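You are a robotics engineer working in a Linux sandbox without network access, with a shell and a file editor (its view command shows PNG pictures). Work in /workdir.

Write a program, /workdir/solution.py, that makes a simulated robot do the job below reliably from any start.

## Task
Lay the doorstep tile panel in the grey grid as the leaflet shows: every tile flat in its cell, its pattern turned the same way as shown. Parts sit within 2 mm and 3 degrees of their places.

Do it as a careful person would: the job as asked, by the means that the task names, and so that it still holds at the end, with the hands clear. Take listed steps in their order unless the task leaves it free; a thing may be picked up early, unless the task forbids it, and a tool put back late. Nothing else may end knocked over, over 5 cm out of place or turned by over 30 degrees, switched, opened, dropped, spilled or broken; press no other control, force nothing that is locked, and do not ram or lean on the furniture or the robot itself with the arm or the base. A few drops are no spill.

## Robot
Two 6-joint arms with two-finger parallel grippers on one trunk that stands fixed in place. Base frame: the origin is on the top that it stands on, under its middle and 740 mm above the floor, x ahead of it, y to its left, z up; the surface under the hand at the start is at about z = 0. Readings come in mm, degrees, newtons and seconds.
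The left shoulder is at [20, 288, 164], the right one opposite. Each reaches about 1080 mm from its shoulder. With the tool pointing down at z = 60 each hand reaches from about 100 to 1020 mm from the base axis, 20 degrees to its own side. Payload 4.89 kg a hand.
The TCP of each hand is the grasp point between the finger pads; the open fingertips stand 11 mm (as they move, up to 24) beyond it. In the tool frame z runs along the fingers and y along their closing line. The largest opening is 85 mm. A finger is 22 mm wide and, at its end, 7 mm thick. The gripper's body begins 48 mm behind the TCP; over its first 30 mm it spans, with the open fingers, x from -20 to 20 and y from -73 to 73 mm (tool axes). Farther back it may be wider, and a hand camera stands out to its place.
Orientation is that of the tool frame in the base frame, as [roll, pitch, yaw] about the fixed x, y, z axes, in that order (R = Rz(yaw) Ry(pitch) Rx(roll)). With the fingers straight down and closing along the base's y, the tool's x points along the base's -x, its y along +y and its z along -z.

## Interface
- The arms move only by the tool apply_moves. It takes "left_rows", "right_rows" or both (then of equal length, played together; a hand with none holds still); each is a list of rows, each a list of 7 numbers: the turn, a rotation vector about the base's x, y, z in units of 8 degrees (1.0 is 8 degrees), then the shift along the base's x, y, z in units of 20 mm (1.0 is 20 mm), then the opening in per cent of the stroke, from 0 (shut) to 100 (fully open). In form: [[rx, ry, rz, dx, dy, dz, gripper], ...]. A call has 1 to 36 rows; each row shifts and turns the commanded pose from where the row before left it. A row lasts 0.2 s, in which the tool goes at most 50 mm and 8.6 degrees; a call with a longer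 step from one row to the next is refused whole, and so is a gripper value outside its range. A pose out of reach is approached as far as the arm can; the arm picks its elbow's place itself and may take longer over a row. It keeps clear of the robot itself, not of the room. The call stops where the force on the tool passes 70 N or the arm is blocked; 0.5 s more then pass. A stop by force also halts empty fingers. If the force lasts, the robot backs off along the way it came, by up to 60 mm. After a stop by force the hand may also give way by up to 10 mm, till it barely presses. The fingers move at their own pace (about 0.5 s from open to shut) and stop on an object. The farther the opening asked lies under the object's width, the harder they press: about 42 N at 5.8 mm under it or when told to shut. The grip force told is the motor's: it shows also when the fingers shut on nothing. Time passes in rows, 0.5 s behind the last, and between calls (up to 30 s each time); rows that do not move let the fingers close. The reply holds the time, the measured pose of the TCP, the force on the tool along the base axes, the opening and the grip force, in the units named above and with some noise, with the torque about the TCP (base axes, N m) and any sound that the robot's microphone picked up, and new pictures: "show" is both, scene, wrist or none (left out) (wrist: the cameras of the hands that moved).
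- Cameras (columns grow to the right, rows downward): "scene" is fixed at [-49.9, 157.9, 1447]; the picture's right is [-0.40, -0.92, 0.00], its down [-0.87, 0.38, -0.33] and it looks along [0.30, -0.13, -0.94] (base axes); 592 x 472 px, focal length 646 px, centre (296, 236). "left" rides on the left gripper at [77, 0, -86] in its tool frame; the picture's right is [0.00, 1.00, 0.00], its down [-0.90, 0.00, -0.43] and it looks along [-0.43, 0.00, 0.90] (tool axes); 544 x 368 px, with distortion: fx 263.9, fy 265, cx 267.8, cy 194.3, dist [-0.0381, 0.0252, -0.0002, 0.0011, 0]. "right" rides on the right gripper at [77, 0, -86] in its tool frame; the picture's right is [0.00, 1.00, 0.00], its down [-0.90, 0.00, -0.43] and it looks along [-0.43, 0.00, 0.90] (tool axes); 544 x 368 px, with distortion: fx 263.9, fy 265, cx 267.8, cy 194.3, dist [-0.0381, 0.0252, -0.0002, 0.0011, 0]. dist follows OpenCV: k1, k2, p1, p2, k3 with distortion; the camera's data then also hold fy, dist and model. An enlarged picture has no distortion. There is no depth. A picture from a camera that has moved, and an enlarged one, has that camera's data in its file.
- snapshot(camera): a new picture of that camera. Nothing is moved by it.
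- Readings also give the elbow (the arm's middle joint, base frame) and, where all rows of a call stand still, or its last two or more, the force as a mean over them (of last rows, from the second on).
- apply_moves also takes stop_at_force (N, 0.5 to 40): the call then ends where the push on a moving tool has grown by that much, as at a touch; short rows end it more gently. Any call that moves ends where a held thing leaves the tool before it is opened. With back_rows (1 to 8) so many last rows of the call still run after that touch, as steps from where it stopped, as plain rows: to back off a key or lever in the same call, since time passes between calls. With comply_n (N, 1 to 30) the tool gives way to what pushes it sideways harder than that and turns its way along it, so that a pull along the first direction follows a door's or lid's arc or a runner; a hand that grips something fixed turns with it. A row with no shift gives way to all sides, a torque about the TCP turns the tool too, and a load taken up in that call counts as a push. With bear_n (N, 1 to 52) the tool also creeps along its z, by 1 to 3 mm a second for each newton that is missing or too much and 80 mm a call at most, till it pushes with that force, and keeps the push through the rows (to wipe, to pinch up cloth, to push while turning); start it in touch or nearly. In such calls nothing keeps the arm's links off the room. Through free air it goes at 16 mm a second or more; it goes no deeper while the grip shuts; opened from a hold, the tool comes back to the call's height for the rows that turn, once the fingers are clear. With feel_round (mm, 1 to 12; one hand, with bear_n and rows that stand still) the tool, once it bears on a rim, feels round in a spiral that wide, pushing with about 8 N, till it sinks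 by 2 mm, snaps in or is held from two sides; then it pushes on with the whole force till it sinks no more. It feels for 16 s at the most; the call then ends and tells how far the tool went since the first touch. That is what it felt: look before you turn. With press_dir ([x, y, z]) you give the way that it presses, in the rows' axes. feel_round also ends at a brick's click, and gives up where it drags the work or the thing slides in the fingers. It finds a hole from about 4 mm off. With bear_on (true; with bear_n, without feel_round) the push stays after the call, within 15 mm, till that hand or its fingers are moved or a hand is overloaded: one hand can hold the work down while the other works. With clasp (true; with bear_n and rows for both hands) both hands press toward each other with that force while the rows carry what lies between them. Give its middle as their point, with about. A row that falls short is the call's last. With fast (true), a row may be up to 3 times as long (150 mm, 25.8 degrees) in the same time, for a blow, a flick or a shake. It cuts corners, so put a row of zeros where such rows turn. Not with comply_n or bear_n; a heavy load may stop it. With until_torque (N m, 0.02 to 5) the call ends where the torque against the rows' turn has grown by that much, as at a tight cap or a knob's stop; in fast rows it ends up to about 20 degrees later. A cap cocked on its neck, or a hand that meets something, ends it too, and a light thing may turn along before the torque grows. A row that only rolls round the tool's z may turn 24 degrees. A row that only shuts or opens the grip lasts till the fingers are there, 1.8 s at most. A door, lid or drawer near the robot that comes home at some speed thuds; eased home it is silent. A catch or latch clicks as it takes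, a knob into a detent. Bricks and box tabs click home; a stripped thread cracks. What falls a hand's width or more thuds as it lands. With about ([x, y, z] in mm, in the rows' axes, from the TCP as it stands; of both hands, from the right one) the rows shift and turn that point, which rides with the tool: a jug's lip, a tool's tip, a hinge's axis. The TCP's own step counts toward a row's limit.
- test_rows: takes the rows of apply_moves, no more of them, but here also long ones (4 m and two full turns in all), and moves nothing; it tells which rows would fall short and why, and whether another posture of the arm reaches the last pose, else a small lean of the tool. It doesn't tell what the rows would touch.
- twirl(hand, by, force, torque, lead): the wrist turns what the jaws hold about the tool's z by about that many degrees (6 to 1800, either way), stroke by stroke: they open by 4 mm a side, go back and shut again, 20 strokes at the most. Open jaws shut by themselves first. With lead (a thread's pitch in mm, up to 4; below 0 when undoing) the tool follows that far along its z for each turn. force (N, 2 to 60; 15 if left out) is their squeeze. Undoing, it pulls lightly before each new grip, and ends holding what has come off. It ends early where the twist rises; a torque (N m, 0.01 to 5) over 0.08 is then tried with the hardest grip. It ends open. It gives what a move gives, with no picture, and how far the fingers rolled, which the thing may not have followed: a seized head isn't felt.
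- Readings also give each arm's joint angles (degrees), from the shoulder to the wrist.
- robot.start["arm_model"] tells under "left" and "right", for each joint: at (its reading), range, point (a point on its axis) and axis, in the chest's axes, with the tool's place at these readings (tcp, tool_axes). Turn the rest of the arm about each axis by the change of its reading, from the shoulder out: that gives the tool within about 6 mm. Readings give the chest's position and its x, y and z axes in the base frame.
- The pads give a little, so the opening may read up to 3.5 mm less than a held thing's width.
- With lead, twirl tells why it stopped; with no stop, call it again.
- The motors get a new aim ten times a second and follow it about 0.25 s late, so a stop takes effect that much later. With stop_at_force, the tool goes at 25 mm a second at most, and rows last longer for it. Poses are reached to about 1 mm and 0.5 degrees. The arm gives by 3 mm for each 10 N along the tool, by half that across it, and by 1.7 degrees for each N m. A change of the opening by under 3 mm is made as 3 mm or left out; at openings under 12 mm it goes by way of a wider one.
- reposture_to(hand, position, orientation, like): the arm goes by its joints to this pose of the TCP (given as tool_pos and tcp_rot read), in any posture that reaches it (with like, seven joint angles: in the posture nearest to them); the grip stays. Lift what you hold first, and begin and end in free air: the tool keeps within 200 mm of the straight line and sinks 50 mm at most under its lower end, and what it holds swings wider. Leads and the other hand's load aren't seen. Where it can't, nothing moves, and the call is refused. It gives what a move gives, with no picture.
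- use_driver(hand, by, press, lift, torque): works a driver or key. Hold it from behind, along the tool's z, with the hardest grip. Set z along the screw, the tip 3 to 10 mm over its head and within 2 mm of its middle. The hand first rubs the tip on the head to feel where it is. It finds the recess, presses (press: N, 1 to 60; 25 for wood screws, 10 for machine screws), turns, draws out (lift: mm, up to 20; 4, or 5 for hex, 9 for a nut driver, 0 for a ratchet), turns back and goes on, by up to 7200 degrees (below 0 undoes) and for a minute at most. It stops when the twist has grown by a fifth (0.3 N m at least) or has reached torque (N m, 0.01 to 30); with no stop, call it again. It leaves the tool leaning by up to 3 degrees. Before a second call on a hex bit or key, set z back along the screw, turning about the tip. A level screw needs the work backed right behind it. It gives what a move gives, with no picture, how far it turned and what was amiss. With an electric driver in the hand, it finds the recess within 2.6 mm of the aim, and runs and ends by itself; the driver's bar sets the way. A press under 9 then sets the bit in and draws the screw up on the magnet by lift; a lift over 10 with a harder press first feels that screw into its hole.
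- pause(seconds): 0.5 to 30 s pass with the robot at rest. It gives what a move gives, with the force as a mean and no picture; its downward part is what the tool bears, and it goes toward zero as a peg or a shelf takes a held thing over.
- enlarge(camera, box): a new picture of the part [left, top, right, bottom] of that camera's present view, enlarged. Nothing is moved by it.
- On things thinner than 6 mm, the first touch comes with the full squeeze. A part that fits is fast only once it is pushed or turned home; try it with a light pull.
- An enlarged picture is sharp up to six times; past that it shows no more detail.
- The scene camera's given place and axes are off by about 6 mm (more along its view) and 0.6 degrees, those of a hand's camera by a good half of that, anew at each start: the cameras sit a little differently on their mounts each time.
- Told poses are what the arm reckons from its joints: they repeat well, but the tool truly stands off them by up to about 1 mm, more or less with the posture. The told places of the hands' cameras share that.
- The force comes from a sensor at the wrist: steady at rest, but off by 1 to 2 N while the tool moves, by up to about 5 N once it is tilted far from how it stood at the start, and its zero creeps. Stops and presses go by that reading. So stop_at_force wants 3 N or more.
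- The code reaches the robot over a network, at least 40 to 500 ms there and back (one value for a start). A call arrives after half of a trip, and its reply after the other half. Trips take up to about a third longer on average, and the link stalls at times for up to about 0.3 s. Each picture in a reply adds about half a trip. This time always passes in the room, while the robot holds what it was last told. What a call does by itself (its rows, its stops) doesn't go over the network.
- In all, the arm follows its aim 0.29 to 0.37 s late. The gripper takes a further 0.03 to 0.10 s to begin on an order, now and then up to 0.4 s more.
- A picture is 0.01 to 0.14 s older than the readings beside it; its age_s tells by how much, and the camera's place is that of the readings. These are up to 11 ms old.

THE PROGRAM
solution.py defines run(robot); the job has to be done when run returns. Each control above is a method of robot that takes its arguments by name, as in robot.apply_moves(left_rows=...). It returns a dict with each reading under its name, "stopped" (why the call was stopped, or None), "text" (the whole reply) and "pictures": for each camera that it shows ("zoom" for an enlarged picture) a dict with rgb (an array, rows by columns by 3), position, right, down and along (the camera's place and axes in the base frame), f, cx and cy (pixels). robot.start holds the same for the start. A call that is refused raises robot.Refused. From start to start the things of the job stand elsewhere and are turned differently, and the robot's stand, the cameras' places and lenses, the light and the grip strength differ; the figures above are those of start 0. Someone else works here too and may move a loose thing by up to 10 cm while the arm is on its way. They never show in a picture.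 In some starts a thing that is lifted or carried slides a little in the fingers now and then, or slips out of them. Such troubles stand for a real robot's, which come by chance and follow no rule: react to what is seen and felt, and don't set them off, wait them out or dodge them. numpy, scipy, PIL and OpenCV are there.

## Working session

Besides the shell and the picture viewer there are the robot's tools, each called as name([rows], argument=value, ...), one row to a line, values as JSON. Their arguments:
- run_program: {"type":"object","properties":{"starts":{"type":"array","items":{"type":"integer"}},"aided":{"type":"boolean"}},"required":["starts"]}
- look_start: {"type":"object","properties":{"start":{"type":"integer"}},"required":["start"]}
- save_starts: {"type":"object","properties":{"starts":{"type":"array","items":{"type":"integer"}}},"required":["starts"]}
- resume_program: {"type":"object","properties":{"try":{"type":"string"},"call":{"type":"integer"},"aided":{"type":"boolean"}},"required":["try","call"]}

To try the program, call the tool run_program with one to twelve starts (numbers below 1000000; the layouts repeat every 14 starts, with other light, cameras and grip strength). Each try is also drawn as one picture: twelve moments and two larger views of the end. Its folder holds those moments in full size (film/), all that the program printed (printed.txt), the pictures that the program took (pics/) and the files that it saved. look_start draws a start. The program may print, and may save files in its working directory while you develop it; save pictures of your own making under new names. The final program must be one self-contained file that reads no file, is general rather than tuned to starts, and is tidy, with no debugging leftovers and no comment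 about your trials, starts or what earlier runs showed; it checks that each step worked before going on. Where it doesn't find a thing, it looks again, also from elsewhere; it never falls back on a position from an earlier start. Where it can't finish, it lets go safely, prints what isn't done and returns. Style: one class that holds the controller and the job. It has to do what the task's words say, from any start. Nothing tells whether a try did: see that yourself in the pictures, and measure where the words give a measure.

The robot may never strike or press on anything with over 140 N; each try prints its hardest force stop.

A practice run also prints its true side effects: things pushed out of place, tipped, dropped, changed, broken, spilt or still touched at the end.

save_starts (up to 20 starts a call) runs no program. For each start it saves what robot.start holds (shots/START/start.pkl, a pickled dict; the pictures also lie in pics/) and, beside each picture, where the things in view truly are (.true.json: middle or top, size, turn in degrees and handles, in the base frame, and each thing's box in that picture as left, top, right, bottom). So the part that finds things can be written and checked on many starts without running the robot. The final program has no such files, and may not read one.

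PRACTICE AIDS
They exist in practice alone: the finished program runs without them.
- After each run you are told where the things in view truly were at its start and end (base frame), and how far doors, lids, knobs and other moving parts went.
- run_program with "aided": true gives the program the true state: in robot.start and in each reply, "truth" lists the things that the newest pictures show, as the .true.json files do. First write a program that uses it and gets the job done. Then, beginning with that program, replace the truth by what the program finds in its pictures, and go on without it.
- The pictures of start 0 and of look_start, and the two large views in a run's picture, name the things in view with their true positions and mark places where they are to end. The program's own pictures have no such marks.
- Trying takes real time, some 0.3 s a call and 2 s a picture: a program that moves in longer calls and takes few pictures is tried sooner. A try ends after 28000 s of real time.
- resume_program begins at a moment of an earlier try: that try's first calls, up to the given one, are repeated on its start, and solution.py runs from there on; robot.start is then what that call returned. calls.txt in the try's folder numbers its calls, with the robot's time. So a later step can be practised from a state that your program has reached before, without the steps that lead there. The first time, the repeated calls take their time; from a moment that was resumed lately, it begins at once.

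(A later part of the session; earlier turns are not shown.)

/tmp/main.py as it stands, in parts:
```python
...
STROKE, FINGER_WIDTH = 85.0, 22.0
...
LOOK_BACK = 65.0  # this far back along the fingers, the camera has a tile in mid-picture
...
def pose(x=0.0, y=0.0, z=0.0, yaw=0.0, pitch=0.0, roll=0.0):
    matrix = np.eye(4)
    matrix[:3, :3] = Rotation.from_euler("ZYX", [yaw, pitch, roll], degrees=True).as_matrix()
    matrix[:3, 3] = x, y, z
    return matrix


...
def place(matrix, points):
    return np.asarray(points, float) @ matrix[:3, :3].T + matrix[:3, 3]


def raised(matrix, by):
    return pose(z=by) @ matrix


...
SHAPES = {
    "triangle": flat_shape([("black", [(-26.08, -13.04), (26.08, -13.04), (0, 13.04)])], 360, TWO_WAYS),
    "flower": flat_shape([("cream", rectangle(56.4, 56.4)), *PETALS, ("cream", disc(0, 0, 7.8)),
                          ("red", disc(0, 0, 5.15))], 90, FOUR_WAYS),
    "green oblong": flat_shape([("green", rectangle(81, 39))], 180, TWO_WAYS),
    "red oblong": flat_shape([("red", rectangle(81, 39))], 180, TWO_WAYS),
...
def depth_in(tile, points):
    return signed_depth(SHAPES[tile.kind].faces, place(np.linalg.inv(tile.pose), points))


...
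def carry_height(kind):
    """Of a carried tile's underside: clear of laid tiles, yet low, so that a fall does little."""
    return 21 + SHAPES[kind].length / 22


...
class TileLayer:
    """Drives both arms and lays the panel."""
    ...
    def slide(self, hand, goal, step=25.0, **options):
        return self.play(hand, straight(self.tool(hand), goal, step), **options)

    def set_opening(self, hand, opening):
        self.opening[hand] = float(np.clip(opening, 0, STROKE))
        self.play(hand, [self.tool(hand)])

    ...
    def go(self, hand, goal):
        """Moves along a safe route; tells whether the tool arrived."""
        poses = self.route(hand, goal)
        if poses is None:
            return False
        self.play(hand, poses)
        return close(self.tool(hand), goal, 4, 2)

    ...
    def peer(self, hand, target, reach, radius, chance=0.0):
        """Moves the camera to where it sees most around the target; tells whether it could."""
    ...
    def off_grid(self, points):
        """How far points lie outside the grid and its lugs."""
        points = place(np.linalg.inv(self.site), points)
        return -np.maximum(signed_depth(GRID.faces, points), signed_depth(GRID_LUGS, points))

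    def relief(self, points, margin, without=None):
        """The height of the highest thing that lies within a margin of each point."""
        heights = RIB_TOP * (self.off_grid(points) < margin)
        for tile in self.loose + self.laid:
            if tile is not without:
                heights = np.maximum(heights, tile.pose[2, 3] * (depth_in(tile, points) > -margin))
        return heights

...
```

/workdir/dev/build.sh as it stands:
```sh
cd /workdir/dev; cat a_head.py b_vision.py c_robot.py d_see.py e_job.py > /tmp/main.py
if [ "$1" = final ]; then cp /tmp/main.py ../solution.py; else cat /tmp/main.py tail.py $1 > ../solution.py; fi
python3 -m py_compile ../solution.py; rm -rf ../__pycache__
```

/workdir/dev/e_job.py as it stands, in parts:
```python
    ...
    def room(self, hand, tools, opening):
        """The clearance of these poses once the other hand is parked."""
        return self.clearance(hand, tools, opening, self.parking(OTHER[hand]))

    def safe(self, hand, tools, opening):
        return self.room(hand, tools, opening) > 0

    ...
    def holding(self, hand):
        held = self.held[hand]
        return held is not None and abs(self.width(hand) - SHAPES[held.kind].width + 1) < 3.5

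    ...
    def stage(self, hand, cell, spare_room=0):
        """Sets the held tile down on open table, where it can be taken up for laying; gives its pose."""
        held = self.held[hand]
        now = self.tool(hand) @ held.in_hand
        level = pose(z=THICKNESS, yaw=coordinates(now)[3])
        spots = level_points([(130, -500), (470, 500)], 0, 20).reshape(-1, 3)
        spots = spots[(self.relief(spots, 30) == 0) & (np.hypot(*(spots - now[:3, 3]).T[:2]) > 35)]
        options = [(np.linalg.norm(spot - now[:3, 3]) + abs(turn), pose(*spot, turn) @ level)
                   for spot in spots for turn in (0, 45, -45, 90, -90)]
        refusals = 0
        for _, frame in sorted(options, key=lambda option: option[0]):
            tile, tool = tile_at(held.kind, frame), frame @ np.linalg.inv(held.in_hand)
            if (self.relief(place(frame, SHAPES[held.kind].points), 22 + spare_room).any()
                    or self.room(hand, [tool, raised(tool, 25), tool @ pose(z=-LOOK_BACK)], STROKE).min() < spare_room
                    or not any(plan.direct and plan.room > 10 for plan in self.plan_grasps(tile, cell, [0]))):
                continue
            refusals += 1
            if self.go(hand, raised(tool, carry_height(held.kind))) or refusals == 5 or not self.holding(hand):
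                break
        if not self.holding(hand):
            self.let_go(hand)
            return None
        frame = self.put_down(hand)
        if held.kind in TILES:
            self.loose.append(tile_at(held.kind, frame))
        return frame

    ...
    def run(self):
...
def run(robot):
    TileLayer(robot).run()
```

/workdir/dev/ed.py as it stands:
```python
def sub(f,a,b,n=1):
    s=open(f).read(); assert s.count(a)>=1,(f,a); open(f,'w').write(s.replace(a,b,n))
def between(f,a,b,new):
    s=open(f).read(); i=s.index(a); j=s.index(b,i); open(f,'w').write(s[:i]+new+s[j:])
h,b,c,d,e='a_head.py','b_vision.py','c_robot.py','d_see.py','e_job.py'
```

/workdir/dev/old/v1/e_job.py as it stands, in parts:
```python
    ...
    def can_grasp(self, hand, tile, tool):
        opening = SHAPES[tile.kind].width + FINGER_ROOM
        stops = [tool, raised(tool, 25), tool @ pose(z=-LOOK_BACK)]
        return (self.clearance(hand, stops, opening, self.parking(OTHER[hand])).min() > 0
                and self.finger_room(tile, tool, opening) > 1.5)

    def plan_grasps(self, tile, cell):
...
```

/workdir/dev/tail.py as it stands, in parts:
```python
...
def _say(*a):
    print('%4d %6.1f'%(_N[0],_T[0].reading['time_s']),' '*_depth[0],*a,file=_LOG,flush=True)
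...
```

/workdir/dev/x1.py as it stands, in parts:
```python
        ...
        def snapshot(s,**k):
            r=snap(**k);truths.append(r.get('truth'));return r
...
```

run_program(starts=[30,32,35,38,40,51], aided=true)

```text
start 30: the program ran to its end; ended at 935 s after 756 calls; force stops 0; side effects: none; picture: runs/031_start30/film.png
truly, at the start (base frame, mm): flower tile middle [201.0, -390.0, 6.0], turned -58.0 degrees; black triangle tile middle [153.0, -41.0, 6.0], turned -76.0 degrees; black triangle tile middle [167.0, 57.0, 6.0], turned -127.0 degrees; black triangle tile middle [422.0, -274.0, 6.0], turned 174.0 degrees; black triangle tile middle [236.0, -293.0, 6.0], turned -94.0 degrees; red oblong tile middle [326.0, 78.0, 6.0], turned 14.0 degrees; green oblong tile middle [93.0, -142.0, 6.0], turned 26.0 degrees; red oblong tile middle [510.0, -446.0, 6.0], turned -171.0 degrees; green oblong tile middle [255.0, 354.0, 6.0], turned -158.0 degrees; blue fan tile middle [467.0, -87.0, 6.0], turned 64.0 degrees; blue fan tile middle [581.0, 185.0, 6.0], turned 165.0 degrees; blue fan tile middle [480.0, -165.0, 6.0], turned 52.0 degrees; sawtooth border tile middle [330.0, -500.0, 6.0], turned 84.0 degrees; sawtooth border tile middle [243.0, 186.0, 6.0], turned -121.0 degrees; leaflet middle [636.0, -84.0, 133.0], turned -90.0 degrees
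truly, at the end (base frame, mm): flower tile middle [320.0, -110.0, 12.0], turned -45.0 degrees; black triangle tile middle [365.0, 34.0, 6.0], turned 57.0 degrees; black triangle tile middle [167.0, 57.0, 6.0], turned -127.0 degrees; black triangle tile middle [150.0, -164.0, 6.0], turned 14.0 degrees; red oblong tile middle [257.0, -110.0, 12.0], turned 90.0 degrees; green oblong tile middle [320.0, -173.0, 12.0], turned 0.0 degrees; green oblong tile middle [255.0, 354.0, 6.0], turned -158.0 degrees; blue fan tile middle [467.0, -87.0, 6.0], turned 64.0 degrees; blue fan tile middle [581.0, 185.0, 6.0], turned 165.0 degrees; blue fan tile middle [31.0, -231.0, 6.0], turned -58.0 degrees; blue fan tile middle [480.0, -165.0, 6.0], turned 52.0 degrees; sawtooth border tile middle [189.0, -106.0, 6.0], turned -180.0 degrees; sawtooth border tile middle [212.0, -101.0, 13.0], turned 0.0 degrees
Lost hold of a tile (red oblong).

start 32: the program ran to its end; ended at 1195 s after 694 calls; force stops 0; side effects: none; picture: runs/031_start32/film.png
truly, at the start (base frame, mm): flower tile middle [267.0, -330.0, 6.0], turned -89.0 degrees; black triangle tile middle [249.0, 52.0, 6.0], turned 63.0 degrees; black triangle tile middle [109.0, 61.0, 6.0], turned -9.0 degrees; black triangle tile middle [320.0, -505.0, 6.0], turned 50.0 degrees; black triangle tile middle [463.0, -191.0, 6.0], turned -57.0 degrees; red oblong tile middle [453.0, 116.0, 6.0], turned 103.0 degrees; green oblong tile middle [163.0, -53.0, 6.0], turned 121.0 degrees; red oblong tile middle [139.0, -199.0, 6.0], turned -82.0 degrees; green oblong tile middle [295.0, 137.0, 6.0], turned -12.0 degrees; blue fan tile middle [225.0, 336.0, 6.0], turned 124.0 degrees; blue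 fan tile middle [373.0, 244.0, 6.0], turned -21.0 degrees; blue fan tile middle [473.0, -504.0, 6.0], turned -36.0 degrees; blue fan tile middle [470.0, 11.0, 6.0], turned -32.0 degrees; sawtooth border tile middle [234.0, -568.0, 6.0], turned -86.0 degrees; sawtooth border tile middle [172.0, 224.0, 6.0], turned -111.0 degrees; leaflet middle [626.0, -42.0, 133.0], turned -95.0 degrees
truly, at the end (base frame, mm): flower tile middle [320.0, -110.0, 12.0], turned -45.0 degrees; black triangle tile middle [420.0, -155.0, 5.0], turned 56.0 degrees; black triangle tile middle [109.0, 61.0, 6.0], turned -9.0 degrees; black triangle tile middle [408.0, -174.0, 17.0], turned -69.0 degrees; black triangle tile middle [463.0, -191.0, 6.0], turned -56.0 degrees; red oblong tile middle [257.0, -110.0, 12.0], turned 89.0 degrees; green oblong tile middle [163.0, -53.0, 6.0], turned 121.0 degrees; red oblong tile middle [139.0, -199.0, 6.0], turned -82.0 degrees; green oblong tile middle [320.0, -173.0, 12.0], turned 1.0 degrees; blue fan tile middle [225.0, 336.0, 6.0], turned 124.0 degrees; blue fan tile middle [373.0, 244.0, 6.0], turned -21.0 degrees; blue fan tile middle [473.0, -504.0, 6.0], turned -36.0 degrees; blue fan tile middle [470.0, 11.0, 6.0], turned -32.0 degrees; sawtooth border tile middle [446.0, -118.0, 6.0], turned -179.0 degrees; sawtooth border tile middle [170.0, 161.0, 6.0], turned -111.0 degrees; leaflet middle [626.0, -42.0, 133.0], turned -95.0 degrees
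Lost hold of a tile (triangle on edge).
Lost hold of a tile (triangle on edge).
Lost hold of a tile (triangle on edge).
Lost hold of a tile (triangle on edge).
Lost hold of a tile (triangle on edge).
Lost hold of a tile (triangle on edge).
Lost hold of a tile (triangle on edge).
Lost hold of a tile (triangle on edge).
Lost hold of a tile (triangle on edge).
Lost hold of a tile (triangle on edge).

start 35: the program ran to its end; ended at 983 s after 591 calls; force stops 0; side effects: none; picture: runs/031_start35/film.png
truly, at the start (base frame, mm): flower tile middle [307.0, -96.0, 6.0], turned 35.0 degrees; black triangle tile middle [155.0, 251.0, 6.0], turned 138.0 degrees; black triangle tile middle [132.0, 517.0, 6.0], turned -175.0 degrees; black triangle tile middle [420.0, -321.0, 6.0], turned -60.0 degrees; black triangle tile middle [140.0, 71.0, 6.0], turned -87.0 degrees; red oblong tile middle [465.0, 190.0, 6.0], turned 79.0 degrees; green oblong tile middle [540.0, -170.0, 6.0], turned -2.0 degrees; red oblong tile middle [127.0, -26.0, 6.0], turned 28.0 degrees; green oblong tile middle [288.0, 301.0, 6.0], turned 66.0 degrees; blue fan tile middle [489.0, 102.0, 6.0], turned 172.0 degrees; blue fan tile middle [246.0, 390.0, 6.0], turned -63.0 degrees; blue fan tile middle [475.0, 14.0, 6.0], turned 41.0 degrees; blue fan tile middle [502.0, 339.0, 6.0], turned -94.0 degrees; sawtooth border tile middle [232.0, -303.0, 6.0], turned -175.0 degrees; sawtooth border tile middle [408.0, 324.0, 6.0], turned 147.0 degrees; leaflet middle [636.0, 87.0, 133.0], turned -89.0 degrees
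truly, at the end (base frame, mm): flower tile middle [320.0, 91.0, 12.0], turned 45.0 degrees; black triangle tile middle [155.0, 251.0, 6.0], turned 138.0 degrees; black triangle tile middle [132.0, 517.0, 6.0], turned -175.0 degrees; black triangle tile middle [396.0, -124.0, 6.0], turned 84.0 degrees; black triangle tile middle [277.0, -63.0, 6.0], turned 19.0 degrees; red oblong tile middle [257.0, 90.0, 12.0], turned 90.0 degrees; green oblong tile middle [320.0, 27.0, 12.0], turned 1.0 degrees; red oblong tile middle [127.0, -26.0, 6.0], turned 28.0 degrees; green oblong tile middle [288.0, 301.0, 6.0], turned 66.0 degrees; blue fan tile middle [489.0, 102.0, 6.0], turned 172.0 degrees; blue fan tile middle [246.0, 390.0, 6.0], turned -63.0 degrees; blue fan tile middle [475.0, 14.0, 6.0], turned 41.0 degrees; blue fan tile middle [502.0, 339.0, 6.0], turned -94.0 degrees; sawtooth border tile middle [232.0, -303.0, 6.0], turned -175.0 degrees; sawtooth border tile middle [408.0, 324.0, 6.0], turned 147.0 degrees; leaflet middle [636.0, 87.0, 133.0], turned -89.0 degrees

start 38: the program ran to its end; ended at 594 s after 371 calls; force stops 0; side effects: none; picture: runs/031_start38/film.png
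truly, at the start (base frame, mm): flower tile middle [84.0, -182.0, 6.0], turned -128.0 degrees; black triangle tile middle [230.0, -179.0, 6.0], turned 10.0 degrees; black triangle tile middle [244.0, 201.0, 6.0], turned 56.0 degrees; black triangle tile middle [320.0, -404.0, 6.0], turned -9.0 degrees; black triangle tile middle [368.0, -205.0, 6.0], turned -23.0 degrees; red oblong tile middle [220.0, 401.0, 6.0], turned -19.0 degrees; green oblong tile middle [105.0, -76.0, 6.0], turned -47.0 degrees; red oblong tile middle [425.0, -288.0, 6.0], turned -53.0 degrees; green oblong tile middle [428.0, 209.0, 6.0], turned -141.0 degrees; blue fan tile middle [477.0, -17.0, 6.0], turned -138.0 degrees; blue fan tile middle [451.0, 325.0, 6.0], turned 3.0 degrees; blue fan tile middle [542.0, -253.0, 6.0], turned -16.0 degrees; blue fan tile middle [328.0, 326.0, 6.0], turned -108.0 degrees; sawtooth border tile middle [409.0, -470.0, 6.0], turned 82.0 degrees; sawtooth border tile middle [191.0, 320.0, 6.0], turned 102.0 degrees; leaflet middle [640.0, 36.0, 133.0], turned -92.0 degrees
truly, at the end (base frame, mm):

start 40: the program ran to its end; ended at 806 s after 493 calls; force stops 0; side effects: none; picture: runs/031_start40/film.png
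truly, at the start (base frame, mm): flower tile middle [438.0, 45.0, 6.0], turned -93.0 degrees; black triangle tile middle [258.0, 286.0, 6.0], turned 57.0 degrees; black triangle tile middle [251.0, 209.0, 6.0], turned 57.0 degrees; black triangle tile middle [128.0, -52.0, 6.0], turned 137.0 degrees; black triangle tile middle [424.0, -194.0, 6.0], turned -177.0 degrees; red oblong tile middle [-13.0, 147.0, 6.0], turned 134.0 degrees; green oblong tile middle [432.0, -283.0, 6.0], turned -102.0 degrees; green oblong tile middle [110.0, 138.0, 6.0], turned -92.0 degrees; blue fan tile middle [423.0, 157.0, 6.0], turned -50.0 degrees; blue fan tile middle [386.0, 392.0, 6.0], turned -31.0 degrees; blue fan tile middle [408.0, -124.0, 6.0], turned -40.0 degrees; blue fan tile middle [98.0, 47.0, 6.0], turned 147.0 degrees; sawtooth border tile middle [270.0, -238.0, 6.0], turned -36.0 degrees; sawtooth border tile middle [267.0, 412.0, 6.0], turned -140.0 degrees; leaflet middle [593.0, 51.0, 133.0], turned -87.0 degrees
truly, at the end (base frame, mm): flower tile middle [438.0, 45.0, 6.0], turned -93.0 degrees; black triangle tile middle [258.0, 286.0, 6.0], turned 57.0 degrees; black triangle tile middle [271.0, -217.0, 6.0], turned 65.0 degrees; black triangle tile middle [128.0, -52.0, 6.0], turned 137.0 degrees; black triangle tile middle [236.0, -67.0, 16.0], turned 73.0 degrees; red oblong tile middle [-13.0, 147.0, 6.0], turned 134.0 degrees; green oblong tile middle [432.0, -283.0, 6.0], turned -102.0 degrees; red oblong tile middle [186.0, -380.0, 6.0], turned -37.0 degrees; green oblong tile middle [110.0, 138.0, 6.0], turned -92.0 degrees; blue fan tile middle [423.0, 157.0, 6.0], turned -50.0 degrees; blue fan tile middle [386.0, 392.0, 6.0], turned -31.0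 degrees; blue fan tile middle [408.0, -124.0, 6.0], turned -40.0 degrees; blue fan tile middle [98.0, 47.0, 6.0], turned 147.0 degrees; sawtooth border tile middle [282.0, -124.0, 6.0], turned -89.0 degrees; sawtooth border tile middle [267.0, 412.0, 6.0], turned -140.0 degrees; leaflet middle [593.0, 51.0, 133.0], turned -87.0 degrees
Lost hold of a tile (triangle on edge).
Lost hold of a tile (triangle on edge).
Lost hold of a tile (triangle on edge).
Lost hold of a tile (triangle on edge).

start 51: the program ran to its end; ended at 556 s after 482 calls; force stops 0; side effects: none; picture: runs/031_start51/film.png
truly, at the start (base frame, mm): flower tile middle [414.0, -208.0, 6.0], turned -43.0 degrees; black triangle tile middle [206.0, 225.0, 6.0], turned -165.0 degrees; black triangle tile middle [117.0, 51.0, 6.0], turned 125.0 degrees; black triangle tile middle [139.0, -87.0, 6.0], turned 73.0 degrees; red oblong tile middle [65.0, 293.0, 6.0], turned -60.0 degrees; green oblong tile middle [-6.0, -245.0, 6.0], turned -86.0 degrees; red oblong tile middle [220.0, -207.0, 6.0], turned -170.0 degrees; green oblong tile middle [348.0, 338.0, 6.0], turned 180.0 degrees; blue fan tile middle [396.0, 200.0, 6.0], turned -118.0 degrees; blue fan tile middle [553.0, 292.0, 6.0], turned 12.0 degrees; blue fan tile middle [426.0, 19.0, 6.0], turned -80.0 degrees; sawtooth border tile middle [383.0, -383.0, 6.0], turned -13.0 degrees; sawtooth border tile middle [316.0, 487.0, 6.0], turned 13.0 degrees; leaflet middle [588.0, 13.0, 133.0], turned -91.0 degrees
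truly, at the end (base frame, mm):
```

```bash
cd /workdir; for s in 30 32 35 38 40 51; do echo == $s; awk '/RESULT drop/{l=$0} /RESULT regrid/{l=l"\n"$0} /[0-9] +recover_standing/{print l; on=1} on&&/= find_standing|= take_standing|STOP|Error|RESULT after|GO FAILED.*xx/{print} /RESULT after/{on=0}' runs/031_start$s/log.txt | sed -E 's/ +/ /g; s/ 0\. 0\. \]/]/g; s/\] \[[-0-9. ]+\] w/] w/' | cut -c1-170; done
```

```text
== 30
 273 362.1 RESULT drop triangle 330 tilt 90 [403.0, -245.0, 18.0] 174.0
 307 409.9 RESULT regrid [-19.52 -50.8 18.62] [(90, [293.0, -161.0, 36.0])]
 324 433.3 = find_standing [[ 114.79 -355.44 23. -128.51], [ 292.39 -160.24 23. 17.15], [ 140.39 -393.84 12. -162.8], [ 279.59 -112.24 18. -137.08]] w 47.2 [-0.4, 0.5, -1
 324 433.3 = take_standing False [ 305. -301.9 193.6 134.8 -20. -0. ] w 47.2 [-0.4, 0.5, -1.2] (0s)
 324 433.3 = take_standing False [439.5 610.8 329.6 45.3 0.2 -0.1] w 20.0 [0.4, -0.1, 0.5] (0s)
 329 445.8 = take_standing True [ 292.8 -160.4 65.6 -162.6 0. -0.1] w 12.0 [0.1, -0.9, -0.4] (7s)
 344 470.1 RESULT after triangle moved 137 [(0, [154.0, -164.0, 6.0])]
== 32
 249 390.1 RESULT drop triangle 30 tilt 90 [441.0, -61.0, 18.0] 124.0
 288 454.2 RESULT regrid [ 19.84 -17.24 18.36] [(90, [341.0, -118.0, 36.0])]
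 314 486.2 = find_standing [[ 342.48 -112.27 18. -102.78], [ 339.28 -142.67 12. -94.21]] w 34.8 [0.3, 0.7, -1.1] (24s)
 319 501.5 = take_standing True [ 342.4 -112.9 62.5 77. 0.1 -0.1] w 11.8 [0.0, 0.9, -0.7] (9s)
 334 529.2 RESULT after triangle moved 250 [(0, [387.0, 101.0, 6.0])]
 384 616.9 RESULT drop triangle 180 tilt 118 [420.0, -154.0, 5.0] 65.0
 410 648.7 = find_standing [[ 313.97 -146.2 18. 34.3], [425.97 -67.8 23. -94.21]] w 33.3 [0.7, 1.5, -0.4] (25s)
 416 666.8 = take_standing False [ 314.4 -146.1 111.5 34.1 0.2 -0.1] w 19.6 [0.8, 0.4, -0.5] (10s)
 424 686.0 = take_standing False [ 313.4 -146.3 111.8 34.3 0. -0.3] w 19.6 [1.2, -0.8, -0.7] (11s)
 432 705.3 = take_standing False [426.7 -67.9 116.1 -94.5 0.3 0. ] w 20.4 [1.1, 0.3, -1.2] (11s)
 440 724.2 = take_standing False [426.6 -66.7 115.9 85.5 -0.2 -0. ] w 20.4 [0.7, -0.5, -0.7] (11s)
 443 726.8 RESULT after triangle moved 56 [(118, [420.0, -154.0, 5.0])]
 461 758.7 RESULT drop triangle 210 tilt 90 [264.0, 31.0, 1.0] -171.0
 495 826.6 RESULT regrid [-67.92 54.16 11.06] [(89, [250.0, -56.0, 10.0])]
 515 852.7 = find_standing [[ 52.33 -7.28 12. 111.46], [ 316.33 -149.68 18. -145.65], [250.73 -56.88 23. -8.47], [ 281.13 -104.88 12. -59.91]] w 34.8 [1.2, 1.2, -0.4] (21
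 515 852.7 = take_standing False [ 315.7 -145.9 193.1 180. -19.9 -0.2] w 34.8 [1.2, 1.2, -0.4] (0s)
 515 852.7 = take_standing False [439.3 608.7 330.6 44.9 0.2 0.2] w 20.0 [1.1, -0.9, -0.2] (0s)
 521 871.1 = take_standing False [ 315.4 -150.1 111.8 34.2 0.3 0.1] w 19.6 [0.5, 0.3, -0.2] (11s)
 529 890.0 = take_standing False [ 316.6 -149.1 111.1 34. -0.1 0. ] w 20.0 [1.1, -0.9, -0.6] (11s)
 536 907.7 = take_standing True [250.2 -57.4 65.6 -8.2 0. -0.4] w 11.8 [0.7, 0.6, -1.4] (12s)
 551 933.1 RESULT after triangle moved 265 [(180, [330.0, 91.0, 6.0])]
 568 957.0 RESULT drop triangle 180 tilt 126 [420.0, -155.0, 4.0] 60.0
 644 1084.9 = find_standing [[ 417.04 -184.12 12. 0.], [ 423.44 -155.32 12. 102.89], [ 413.84 -131.32 23. 85.74]] w 19.6 [0.6, 0.9, 0.8] (25s)
 648 1095.6 = take_standing False [ 417.1 -184.1 108.8 -179.7 -0.1 0. ] w 44.8 [0.7, 0.3, -0.1] (7s)
 654 1114.4 = take_standing False [ 416.9 -184.1 108.2 0.1 -0.1 -0.3] w 44.8 [1.5, -1.0, -0.3] (12s)
 660 1129.7 = take_standing False [ 424. -155.5 110.7 -77. 0.1 0.1] w 44.8 [0.7, 0.5, -0.4] (10s)
 666 1144.7 = take_standing False [ 423.3 -154.5 110.1 102.6 0.1 0.1] w 44.8 [1.5, -1.6, 0.3] (10s)
 674 1163.5 = take_standing False [ 414.3 -131.6 115.7 -94.3 -0.2 0.2] w 20.4 [0.2, 0.6, 1.0] (12s)
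 682 1182.5 = take_standing False [ 414.4 -131.3 116.1 85.7 0.3 0.1] w 20.4 [1.3, -1.4, -0.2] (11s)
 685 1185.1 RESULT after triangle moved 54 [(135, [420.0, -155.0, 5.0]), (180, [408.0, -174.0, 17.0]), (0, [463.0, -191.0, 6.0])]
== 35
 248 398.5 RESULT drop triangle 60 tilt 90 [210.0, 151.0, 18.0] 134.0
 275 451.7 RESULT regrid [-38.14 -84.44 18.05] [(96, [278.0, -9.0, 33.0])]
 298 482.2 = find_standing [[281.32 -4.55 23. 68.59], [314.92 51.45 12. 34.3], [279.72 49.85 12. 162.9], [284.52 83.45 18. 60.02]] w 34.8 [-0.4, 0.7, 0.0] (23s)
 303 497.4 = take_standing True [280.8 -3.8 65.5 68.7 0.1 0.3] w 12.0 [-0.3, 0.3, -0.6] (9s)
 318 523.7 RESULT after triangle moved 119 [(0, [203.0, -118.0, 6.0])]
 335 551.5 RESULT drop triangle 180 tilt 90 [430.0, 146.0, 1.0] 85.0
 361 587.1 = find_standing [[430.95 145.52 12. 85.74]] w 20.0 [-1.0, 0.3, 0.4] (26s)
 366 601.3 = take_standing True [430.9 146.5 62.3 85.5 0.2 0.1] w 12.0 [0.0, 0.8, -0.4] (9s)
 381 628.5 RESULT after triangle moved 256 [(0, [161.0, 121.0, 6.0])]
 418 695.8 RESULT drop triangle 90 tilt 90 [442.0, 138.0, 18.0] -37.0
 455 758.6 RESULT regrid [-26.19 -69.78 18.45] [(90, [299.0, 17.0, 36.0])]
 478 788.1 = find_standing [[293.91 21.18 23. 154.33], [284.31 41.98 12. -42.77], [ 279.51 88.38 18. -137.08], [306.71 121.98 23. 77.16]] w 34.8 [-0.5, 0.9, -0.4] (23s)
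 483 801.3 = take_standing True [294. 20.8 65.9 154.3 0.1 -0.2] w 12.0 [-0.3, 0.3, -0.7] (9s)
 498 828.7 RESULT after triangle moved 89 [(180, [246.0, -82.0, 6.0]), (0, [277.0, -63.0, 6.0])]
 516 858.2 RESULT drop triangle 330 tilt 90 [434.0, 175.0, 18.0] 79.0
 549 917.7 RESULT regrid [ 57.51 -37.48 11.15] [(90, [370.0, 53.0, 29.0])]
 570 940.1 = find_standing [[379.2 52.19 23. -8.47], [324.8 50.59 18. -34.19]] w 20.0 [-0.4, 0.9, -0.6] (21s)
 575 955.0 = take_standing True [379.4 53.3 65.2 -8.4 0.3 0.3] w 12.0 [-0.1, 1.6, -0.3] (10s)
 590 982.0 RESULT after triangle moved 117 [(180, [396.0, -124.0, 6.0])]
== 38
 127 189.2 RESULT drop triangle 180 tilt 90 [378.0, -144.0, 1.0] 178.0
 152 220.4 = find_standing [[ 377.64 -143.63 12. 0.]] w 34.7 [-0.2, -0.4, -0.1] (24s)
 157 233.0 = take_standing True [ 377.3 -144.2 61.5 -179.9 0.1 -0. ] w 12.1 [-0.3, -0.2, -0.7] (7s)
 173 266.6 RESULT after triangle moved 63 [(180, [284.0, -234.0, 6.0]), (0, [368.0, -205.0, 6.0])]
 208 317.8 RESULT drop triangle 210 tilt 90 [205.0, 31.0, 1.0] -71.0
 231 347.4 = find_standing [[204.86 31.16 12. 111.46]] w 85.0 [-1.0, 0.2, -0.4] (21s)
 236 359.9 = take_standing True [204.8 30.2 62. 111.5 0.3 -0.1] w 12.1 [-0.4, 0.2, -1.4] (7s)
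 251 384.7 RESULT after triangle moved 127 [(0, [157.0, 102.0, 6.0])]
== 40
 124 201.7 RESULT drop triangle 60 tilt 90 [209.0, -102.0, 18.0] -160.0
 160 259.0 RESULT regrid [52.78 43.11 11.36] [(90, [317.0, 78.0, 29.0])]
 183 286.4 = find_standing [[319.17 80.01 18. 34.3]] w 34.9 [-0.1, -0.3, -0.1] (20s)
 188 299.3 = take_standing True [ 319.5 79.9 62.5 -145.8 -0.2 -0.2] w 12.0 [0.1, 0.2, -0.5] (8s)
 203 326.5 RESULT after triangle moved 283 [(180, [381.0, 218.0, 6.0])]
 220 351.2 RESULT drop triangle 330 tilt 90 [384.0, 95.0, 18.0] 81.0
 256 413.4 RESULT regrid [-19.1 -75.73 11.26] [(79, [243.0, -37.0, 28.0])]
 277 434.9 = find_standing [[247.23 -31.23 23. 42.87]] w 20.0 [-0.5, 0.1, 0.1] (18s)
 282 448.5 = take_standing True [246.9 -31.3 65.2 42.7 0.3 -0.3] w 12.0 [-0.1, -0.3, -0.3] (8s)
 297 474.7 RESULT after triangle moved 237 [(180, [374.0, -234.0, 6.0])]
 315 505.3 RESULT drop triangle 330 tilt 90 [160.0, -16.0, 18.0] -80.0
 343 546.3 RESULT regrid [-29.86 -93.64 11.25] [(12, [234.0, -72.0, 17.0])]
 363 574.1 = find_standing [[ 60.17 -10.66 18. 171.48], [ 50.57 -33.06 12. 145.76], [252.17 -63.46 18. 0.], [ 23.37 -47.46 12. 68.59]] w 34.9 [-0.4, -0.4, -0.3] (21s)
 363 574.1 = take_standing False [ 289.4 -9. 193.5 -179.6 -20. -0. ] w 34.9 [-0.4, -0.4, -0.3] (0s)
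 363 574.1 = take_standing False [441. 609.2 329.8 45. 0.3 -0. ] w 20.0 [0.0, -0.1, 0.5] (0s)
 363 574.1 = take_standing False [ 289.4 -9. 193.5 -179.6 -20. -0. ] w 34.9 [-0.4, -0.4, -0.3] (0s)
 363 574.1 = take_standing False [441. 609.2 329.8 45. 0.3 -0. ] w 20.0 [0.0, -0.1, 0.5] (0s)
 369 589.0 = take_standing False [252.2 -63.9 110.1 180. 0.3 0. ] w 19.6 [0.1, -0.7, -0.4] (8s)
 377 611.0 = take_standing False [252.1 -64.2 110.9 -0.2] w 19.6 [0.1, 0.2, -0.7] (12s)
 377 611.0 = take_standing False [ 440.8 -608.9 329.8 -45. -0.2 -0.1] w 19.6 [0.3, -0.2, -0.3] (0s)
 377 611.0 = take_standing False [252.1 -64.2 110.9 -0.2] w 19.6 [0.1, 0.2, -0.7] (0s)
 380 613.2 RESULT after triangle moved 72 [(12, [233.0, -68.0, 16.0])]
 407 651.6 RESULT drop triangle 30 tilt 90 [202.0, -103.0, 18.0] -164.0
 472 765.6 = find_standing [[208.65 -99.47 12. 17.15], [ 231.05 -61.07 18. -162.8]] w 20.0 [-0.5, -0.8, -0.4] (20s)
 477 778.4 = take_standing True [ 208.8 -99.8 63.1 -162.8 -0.2 -0.2] w 12.0 [-0.3, -0.1, -0.8] (8s)
 492 804.7 RESULT after triangle moved 96 [(180, [271.0, -217.0, 6.0])]
== 51
```

```bash
cd /workdir/dev; sed -n 205p e_job.py; python3 - <<'E'
exec(open('ed.py').read())
sub(e,'''            if (self.relief(place(frame, SHAPES[held.kind].points), 22 + spare_room).any()
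                    or self.room(hand, [tool, raised(tool, 25), tool @ pose(z=-LOOK_BACK)], STROKE).min() < spare_room
''','''            stops = [tool, raised(tool, 25), tool @ pose(z=-LOOK_BACK)]
            if (self.relief(place(frame, SHAPES[held.kind].points), 22 + spare_room).any()
                    or self.room(hand, stops, STROKE).min() <= spare_room
''')
E
cat > x8.py <<'E'
_rng=np.random.default_rng(int(_tm.time()*1000)%100000+__import__('os').getpid())
_ins=TileLayer.insert;_left={'triangle':2,'sawtooth':1}
def _ins2(t,hand,cell):
    held=t.held[hand];kind=held.kind
    if _left.get(kind,0)>0 and _rng.random()<.7:
        for k in range(16):
            side=_rng.integers(4);half=(93.4,121.2)[side%2]
            if kind=='triangle':
                yaw,o=[(30,6),(330,6),(210,2),(90,9.5),(60,10)][_rng.integers(5)]
                along=_rng.choice([-1,1])*_rng.uniform(35,75)
            else: yaw,o,along=180,_rng.uniform(3,6),_rng.uniform(-15,15)
            rel=t.grid[hand]@pose(yaw=90*side)@pose(along,half+o,carry_height(kind)+12-11,yaw)
            pts=place(rel,SHAPES[kind].points);pts=pts[t.off_grid(pts)>0]
            if any(depth_in(x,pts).max()>-25 for x in t.loose):continue
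            tool=rel@np.linalg.inv(held.in_hand)
            if not t.holding(hand):break
            if t.safe(hand,tool,60)[0] and t.go(hand,tool):
                _left[kind]-=1
                t.set_opening(hand,SHAPES[kind].width+6);t.set_opening(hand,SHAPES[kind].width-10)
                t.slide(hand,raised(t.tool(hand),40))
                T=[x for x in t.robot.snapshot(camera=hand).get('truth') or [] if kind in x['name'] and np.hypot(*(rel[:2,3]-x['centre'][:2]))<60]
                _say('RESULT drop',kind,[(x['tilt'],x['centre']) for x in T])
                return False
    return _ins(t,hand,cell)
TileLayer.insert=_ins2
def _main(t):
    t.run();h=min(t.grid,key=t.parked);t.peer(h,t.site[:3,3],270,130)
    _say('RESULT end',[(x['name'][:5],x['tilt'],x['centre'][2]) for x in t.robot.snapshot(camera=h).get('truth') if x['name']!='leaflet'])
E
sh build.sh x8.py; awk 'length>115{print FILENAME": "FNR}' ?_*.py
```

```text
                    or self.room(hand, [tool, raised(tool, 25), tool @ pose(z=-LOOK_BACK)], STROKE).min() < spare_room
```

run_program(starts=[34,37,41,45], aided=true)

```text
start 34: the program ran to its end; ended at 4429 s after 2742 calls; force stops 0; side effects: none; picture: runs/032_start34/film.png
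truly, at the start (base frame, mm): flower tile middle [232.0, -285.0, 6.0], turned 13.0 degrees; black triangle tile middle [503.0, -10.0, 6.0], turned 129.0 degrees; black triangle tile middle [355.0, 56.0, 6.0], turned -68.0 degrees; black triangle tile middle [159.0, -219.0, 6.0], turned 10.0 degrees; black triangle tile middle [407.0, -384.0, 6.0], turned -47.0 degrees; red oblong tile middle [346.0, 323.0, 6.0], turned -111.0 degrees; green oblong tile middle [314.0, -474.0, 6.0], turned -12.0 degrees; red oblong tile middle [512.0, -405.0, 6.0], turned -136.0 degrees; green oblong tile middle [114.0, -108.0, 6.0], turned -158.0 degrees; blue fan tile middle [128.0, 229.0, 6.0], turned 96.0 degrees; blue fan tile middle [484.0, 155.0, 6.0], turned 93.0 degrees; blue fan tile middle [475.0, -151.0, 6.0], turned 122.0 degrees; sawtooth border tile middle [174.0, -531.0, 6.0], turned 17.0 degrees; sawtooth border tile middle [356.0, 179.0, 6.0], turned 167.0 degrees; leaflet middle [648.0, -116.0, 133.0], turned -88.0 degrees
truly, at the end (base frame, mm): 
Lost hold of a tile (triangle).
Lost hold of a tile (triangle).
Lost hold of a tile (triangle).
Lost hold of a tile (triangle on edge).
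Lost hold of a tile (triangle on edge).
Lost hold of a tile (triangle on edge).
Lost hold of a tile (triangle on edge).
Lost hold of a tile (triangle on edge).
Lost hold of a tile (triangle on edge).
Lost hold of a tile (triangle on edge).
Lost hold of a tile (triangle on edge).
Lost hold of a tile (triangle on edge).
Lost hold of a tile (triangle on edge).
Lost hold of a tile (triangle on edge).
Lost hold of a tile (triangle on edge).
Lost hold of a tile (triangle on edge).
Lost hold of a tile (triangle on edge).
Lost hold of a tile (triangle on edge).
Lost hold of a tile (triangle on edge).
Lost hold of a tile (triangle on edge).
Lost hold of a tile (triangle on edge).
Lost hold of a tile (triangle on edge).
Lost hold of a tile (triangle on edge).
Lost hold of a tile (triangle on edge).
Lost hold of a tile (triangle on edge).
Lost hold of a tile (triangle on edge).
Lost hold of a tile (triangle on edge).
Lost hold of a tile (triangle on edge).
Lost hold of a tile (sawtooth).
Lost hold of a tile (sawtooth on edge).
Lost hold of a tile (sawtooth on edge).
Lost hold of a tile (sawtooth on edge).
Lost hold of a tile (sawtooth on edge).
Lost hold of a tile (sawtooth on edge).
Lost hold of a tile (sawtooth on edge).
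Lost hold of a tile (sawtooth on edge).
Lost hold of a tile (sawtooth on edge).
Lost hold of a tile (sawtooth on edge).
Lost hold of a tile (sawtooth on edge).
Lost hold of a tile (sawtooth on edge).
Lost hold of a tile (sawtooth on edge).
Lost hold of a tile (sawtooth on edge).
Lost hold of a tile (sawtooth on edge).
Lost hold of a tile (sawtooth on edge).
Lost hold of a tile (sawtooth on edge).
Lost hold of a tile (sawtooth on edge).
Lost hold of a tile (sawtooth on edge).
Lost hold of a tile (sawtooth on edge).
Lost hold of a tile (sawtooth on edge).
Lost hold of a tile (sawtooth on edge).
Lost hold of a tile (sawtooth on edge).
Lost hold of a tile (sawtooth on edge).
Lost hold of a tile (sawtooth on edge).
Lost hold of a tile (sawtooth on edge).
Lost hold of a tile (sawtooth on edge).
Lost hold of a tile (sawtooth on edge).
Lost hold of a tile (sawtooth on edge).
Lost hold of a tile (sawtooth on edge).
Lost hold of a tile (sawtooth on edge).
Lost hold of a tile (sawtooth on edge).
Lost hold of a tile (sawtooth on edge).
Not laid: sawtooth, fan, fan, fan, fan

start 37: the program ran to its end; ended at 2972 s after 1706 calls; force stops 1, the hardest at 73 N; side effects: none; picture: runs/032_start37/film.png
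truly, at the start (base frame, mm): flower tile middle [414.0, -208.0, 6.0], turned -43.0 degrees; black triangle tile middle [206.0, 225.0, 6.0], turned -165.0 degrees; black triangle tile middle [117.0, 51.0, 6.0], turned 125.0 degrees; black triangle tile middle [139.0, -87.0, 6.0], turned 73.0 degrees; red oblong tile middle [65.0, 294.0, 6.0], turned -60.0 degrees; green oblong tile middle [-6.0, -245.0, 6.0], turned -86.0 degrees; green oblong tile middle [348.0, 338.0, 6.0], turned 180.0 degrees; blue fan tile middle [396.0, 200.0, 6.0], turned -118.0 degrees; blue fan tile middle [552.0, 292.0, 6.0], turned 12.0 degrees; blue fan tile middle [426.0, 19.0, 6.0], turned -80.0 degrees; sawtooth border tile middle [383.0, -383.0, 6.0], turned -13.0 degrees; sawtooth border tile middle [315.0, 487.0, 6.0], turned 13.0 degrees; leaflet middle [588.0, 13.0, 133.0], turned -91.0 degrees
truly, at the end (base frame, mm): flower tile middle [270.0, 40.0, 12.0], turned -45.0 degrees; black triangle tile middle [247.0, 18.0, 12.0], turned 180.0 degrees; black triangle tile middle [293.0, 18.0, 12.0], turned -90.0 degrees; black triangle tile middle [247.0, 63.0, 12.0], turned -180.0 degrees; black triangle tile middle [293.0, 63.0, 12.0], turned 0.0 degrees; red oblong tile middle [333.0, 40.0, 12.0], turned -90.0 degrees; green oblong tile middle [270.0, 103.0, 12.0], turned 0.0 degrees; red oblong tile middle [207.0, 40.0, 12.0], turned -90.0 degrees; green oblong tile middle [270.0, -23.0, 12.0], turned 180.0 degrees; blue fan tile middle [426.0, 19.0, 6.0], turned -80.0 degrees; sawtooth border tile middle [270.0, -58.0, 12.0], turned -90.0 degrees; sawtooth border tile middle [141.0, 54.0, 6.0], turned 180.0 degrees; leaflet middle [588.0, 13.0, 133.0], turned -91.0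 degrees
Lost hold of a tile (triangle).
Lost hold of a tile (triangle).
Lost hold of a tile (triangle on edge).
Lost hold of a tile (sawtooth).
Lost hold of a tile (sawtooth).
Lost hold of a tile (sawtooth).
Lost hold of a tile (sawtooth on edge).
Lost hold of a tile (sawtooth on edge).
Lost hold of a tile (sawtooth on edge).
Lost hold of a tile (sawtooth on edge).
Lost hold of a tile (sawtooth on edge).
Lost hold of a tile (sawtooth on edge).
Lost hold of a tile (sawtooth on edge).
Lost hold of a tile (sawtooth on edge).
Lost hold of a tile (sawtooth on edge).
Lost hold of a tile (sawtooth on edge).
Lost hold of a tile (sawtooth on edge).
Lost hold of a tile (sawtooth on edge).
Lost hold of a tile (sawtooth on edge).
Lost hold of a tile (sawtooth on edge).
Lost hold of a tile (sawtooth on edge).
Lost hold of a tile (sawtooth on edge).
Lost hold of a tile (sawtooth on edge).
Lost hold of a tile (sawtooth on edge).
Lost hold of a tile (sawtooth on edge).
Lost hold of a tile (sawtooth on edge).
Lost hold of a tile (sawtooth on edge).
Lost hold of a tile (sawtooth on edge).
Lost hold of a tile (sawtooth on edge).
Lost hold of a tile (sawtooth on edge).
Not laid: sawtooth, fan, fan, fan, fan

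start 41: the program ran to its end; ended at 3208 s after 2139 calls; force stops 1, the hardest at 86 N; side effects: none; picture: runs/032_start41/film.png
truly, at the start (base frame, mm): flower tile middle [479.0, -54.0, 6.0], turned 160.0 degrees; black triangle tile middle [45.0, 144.0, 6.0], turned -160.0 degrees; black triangle tile middle [114.0, 12.0, 6.0], turned -30.0 degrees; red oblong tile middle [291.0, 312.0, 6.0], turned -6.0 degrees; green oblong tile middle [577.0, -269.0, 6.0], turned 80.0 degrees; red oblong tile middle [318.0, -285.0, 6.0], turned -179.0 degrees; green oblong tile middle [128.0, 100.0, 6.0], turned -134.0 degrees; blue fan tile middle [253.0, 563.0, 6.0], turned -74.0 degrees; blue fan tile middle [546.0, 395.0, 6.0], turned -115.0 degrees; blue fan tile middle [338.0, 488.0, 6.0], turned -148.0 degrees; sawtooth border tile middle [198.0, -356.0, 6.0], turned 160.0 degrees; sawtooth border tile middle [256.0, 410.0, 6.0], turned -107.0 degrees; leaflet middle [634.0, 55.0, 133.0], turned -90.0 degrees
truly, at the end (base frame, mm): flower tile middle [479.0, -54.0, 6.0], turned 160.0 degrees; black triangle tile middle [431.0, 61.0, 1.0], turned 97.0 degrees; black triangle tile middle [342.0, 67.0, 12.0], turned -90.0 degrees; black triangle tile middle [297.0, 67.0, 12.0], turned 180.0 degrees; black triangle tile middle [343.0, 113.0, 12.0], turned -1.0 degrees; red oblong tile middle [291.0, 312.0, 6.0], turned -6.0 degrees; green oblong tile middle [577.0, -269.0, 6.0], turned 80.0 degrees; green oblong tile middle [128.0, 100.0, 6.0], turned -134.0 degrees; blue fan tile middle [253.0, 563.0, 6.0], turned -74.0 degrees; blue fan tile middle [546.0, 395.0, 6.0], turned -115.0 degrees; blue fan tile middle [338.0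, 488.0, 6.0], turned -148.0 degrees; sawtooth border tile middle [198.0, -356.0, 6.0], turned 160.0 degrees; sawtooth border tile middle [256.0, 410.0, 6.0], turned -107.0 degrees; leaflet middle [634.0, 55.0, 133.0], turned -90.0 degrees
Lost hold of a tile (triangle).
Lost hold of a tile (triangle).
Not laid: triangle, flower, green oblong, green oblong, red oblong, red oblong, sawtooth, sawtooth, fan, fan, fan, fan

start 45: the program ran to its end; ended at 1888 s after 1348 calls; force stops 0; side effects: none; picture: runs/032_start45/film.png
truly, at the start (base frame, mm): flower tile middle [405.0, -247.0, 6.0], turned 55.0 degrees; black triangle tile middle [8.0, 240.0, 6.0], turned -54.0 degrees; black triangle tile middle [117.0, 74.0, 6.0], turned -107.0 degrees; black triangle tile middle [187.0, -173.0, 6.0], turned -156.0 degrees; black triangle tile middle [21.0, -169.0, 6.0], turned -46.0 degrees; red oblong tile middle [-15.0, 122.0, 6.0], turned -63.0 degrees; green oblong tile middle [289.0, -188.0, 6.0], turned -26.0 degrees; red oblong tile middle [389.0, -371.0, 6.0], turned 18.0 degrees; blue fan tile middle [408.0, -24.0, 6.0], turned -79.0 degrees; blue fan tile middle [415.0, 135.0, 6.0], turned 138.0 degrees; blue fan tile middle [200.0, -349.0, 6.0], turned -36.0 degrees; blue fan tile middle [461.0, 384.0, 6.0], turned 57.0 degrees; sawtooth border tile middle [142.0, -282.0, 6.0], turned 83.0 degrees; sawtooth border tile middle [369.0, 341.0, 6.0], turned -2.0 degrees; leaflet middle [570.0, 28.0, 133.0], turned -91.0 degrees
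truly, at the end (base frame, mm): flower tile middle [270.0, 40.0, 12.0], turned 45.0 degrees; black triangle tile middle [293.0, 17.0, 12.0], turned -90.0 degrees; black triangle tile middle [247.0, 17.0, 12.0], turned -180.0 degrees; black triangle tile middle [247.0, 63.0, 12.0], turned 90.0 degrees; black triangle tile middle [293.0, 62.0, 12.0], turned -1.0 degrees; red oblong tile middle [207.0, 40.0, 12.0], turned -90.0 degrees; green oblong tile middle [270.0, -23.0, 12.0], turned 0.0 degrees; red oblong tile middle [333.0, 40.0, 12.0], turned 91.0 degrees; green oblong tile middle [270.0, 103.0, 12.0], turned 0.0 degrees; blue fan tile middle [207.0, -23.0, 12.0], turned 180.0 degrees; blue fan tile middle [208.0, 103.0, 12.0], turned 90.0 degrees; blue fan tile middle [333.0, 103.0, 12.0], turned 0.0 degrees; blue fan tile middle [333.0, -23.0, 12.0], turned -91.0 degrees; sawtooth border tile middle [270.0, 138.0, 12.0], turned 90.0 degrees; sawtooth border tile middle [270.0, -58.0, 12.0], turned -90.0 degrees; leaflet middle [570.0, 28.0, 133.0], turned -91.0 degrees
Lost hold of a tile (triangle).
Lost hold of a tile (triangle).
Lost hold of a tile (triangle).
Lost hold of a tile (sawtooth).
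```

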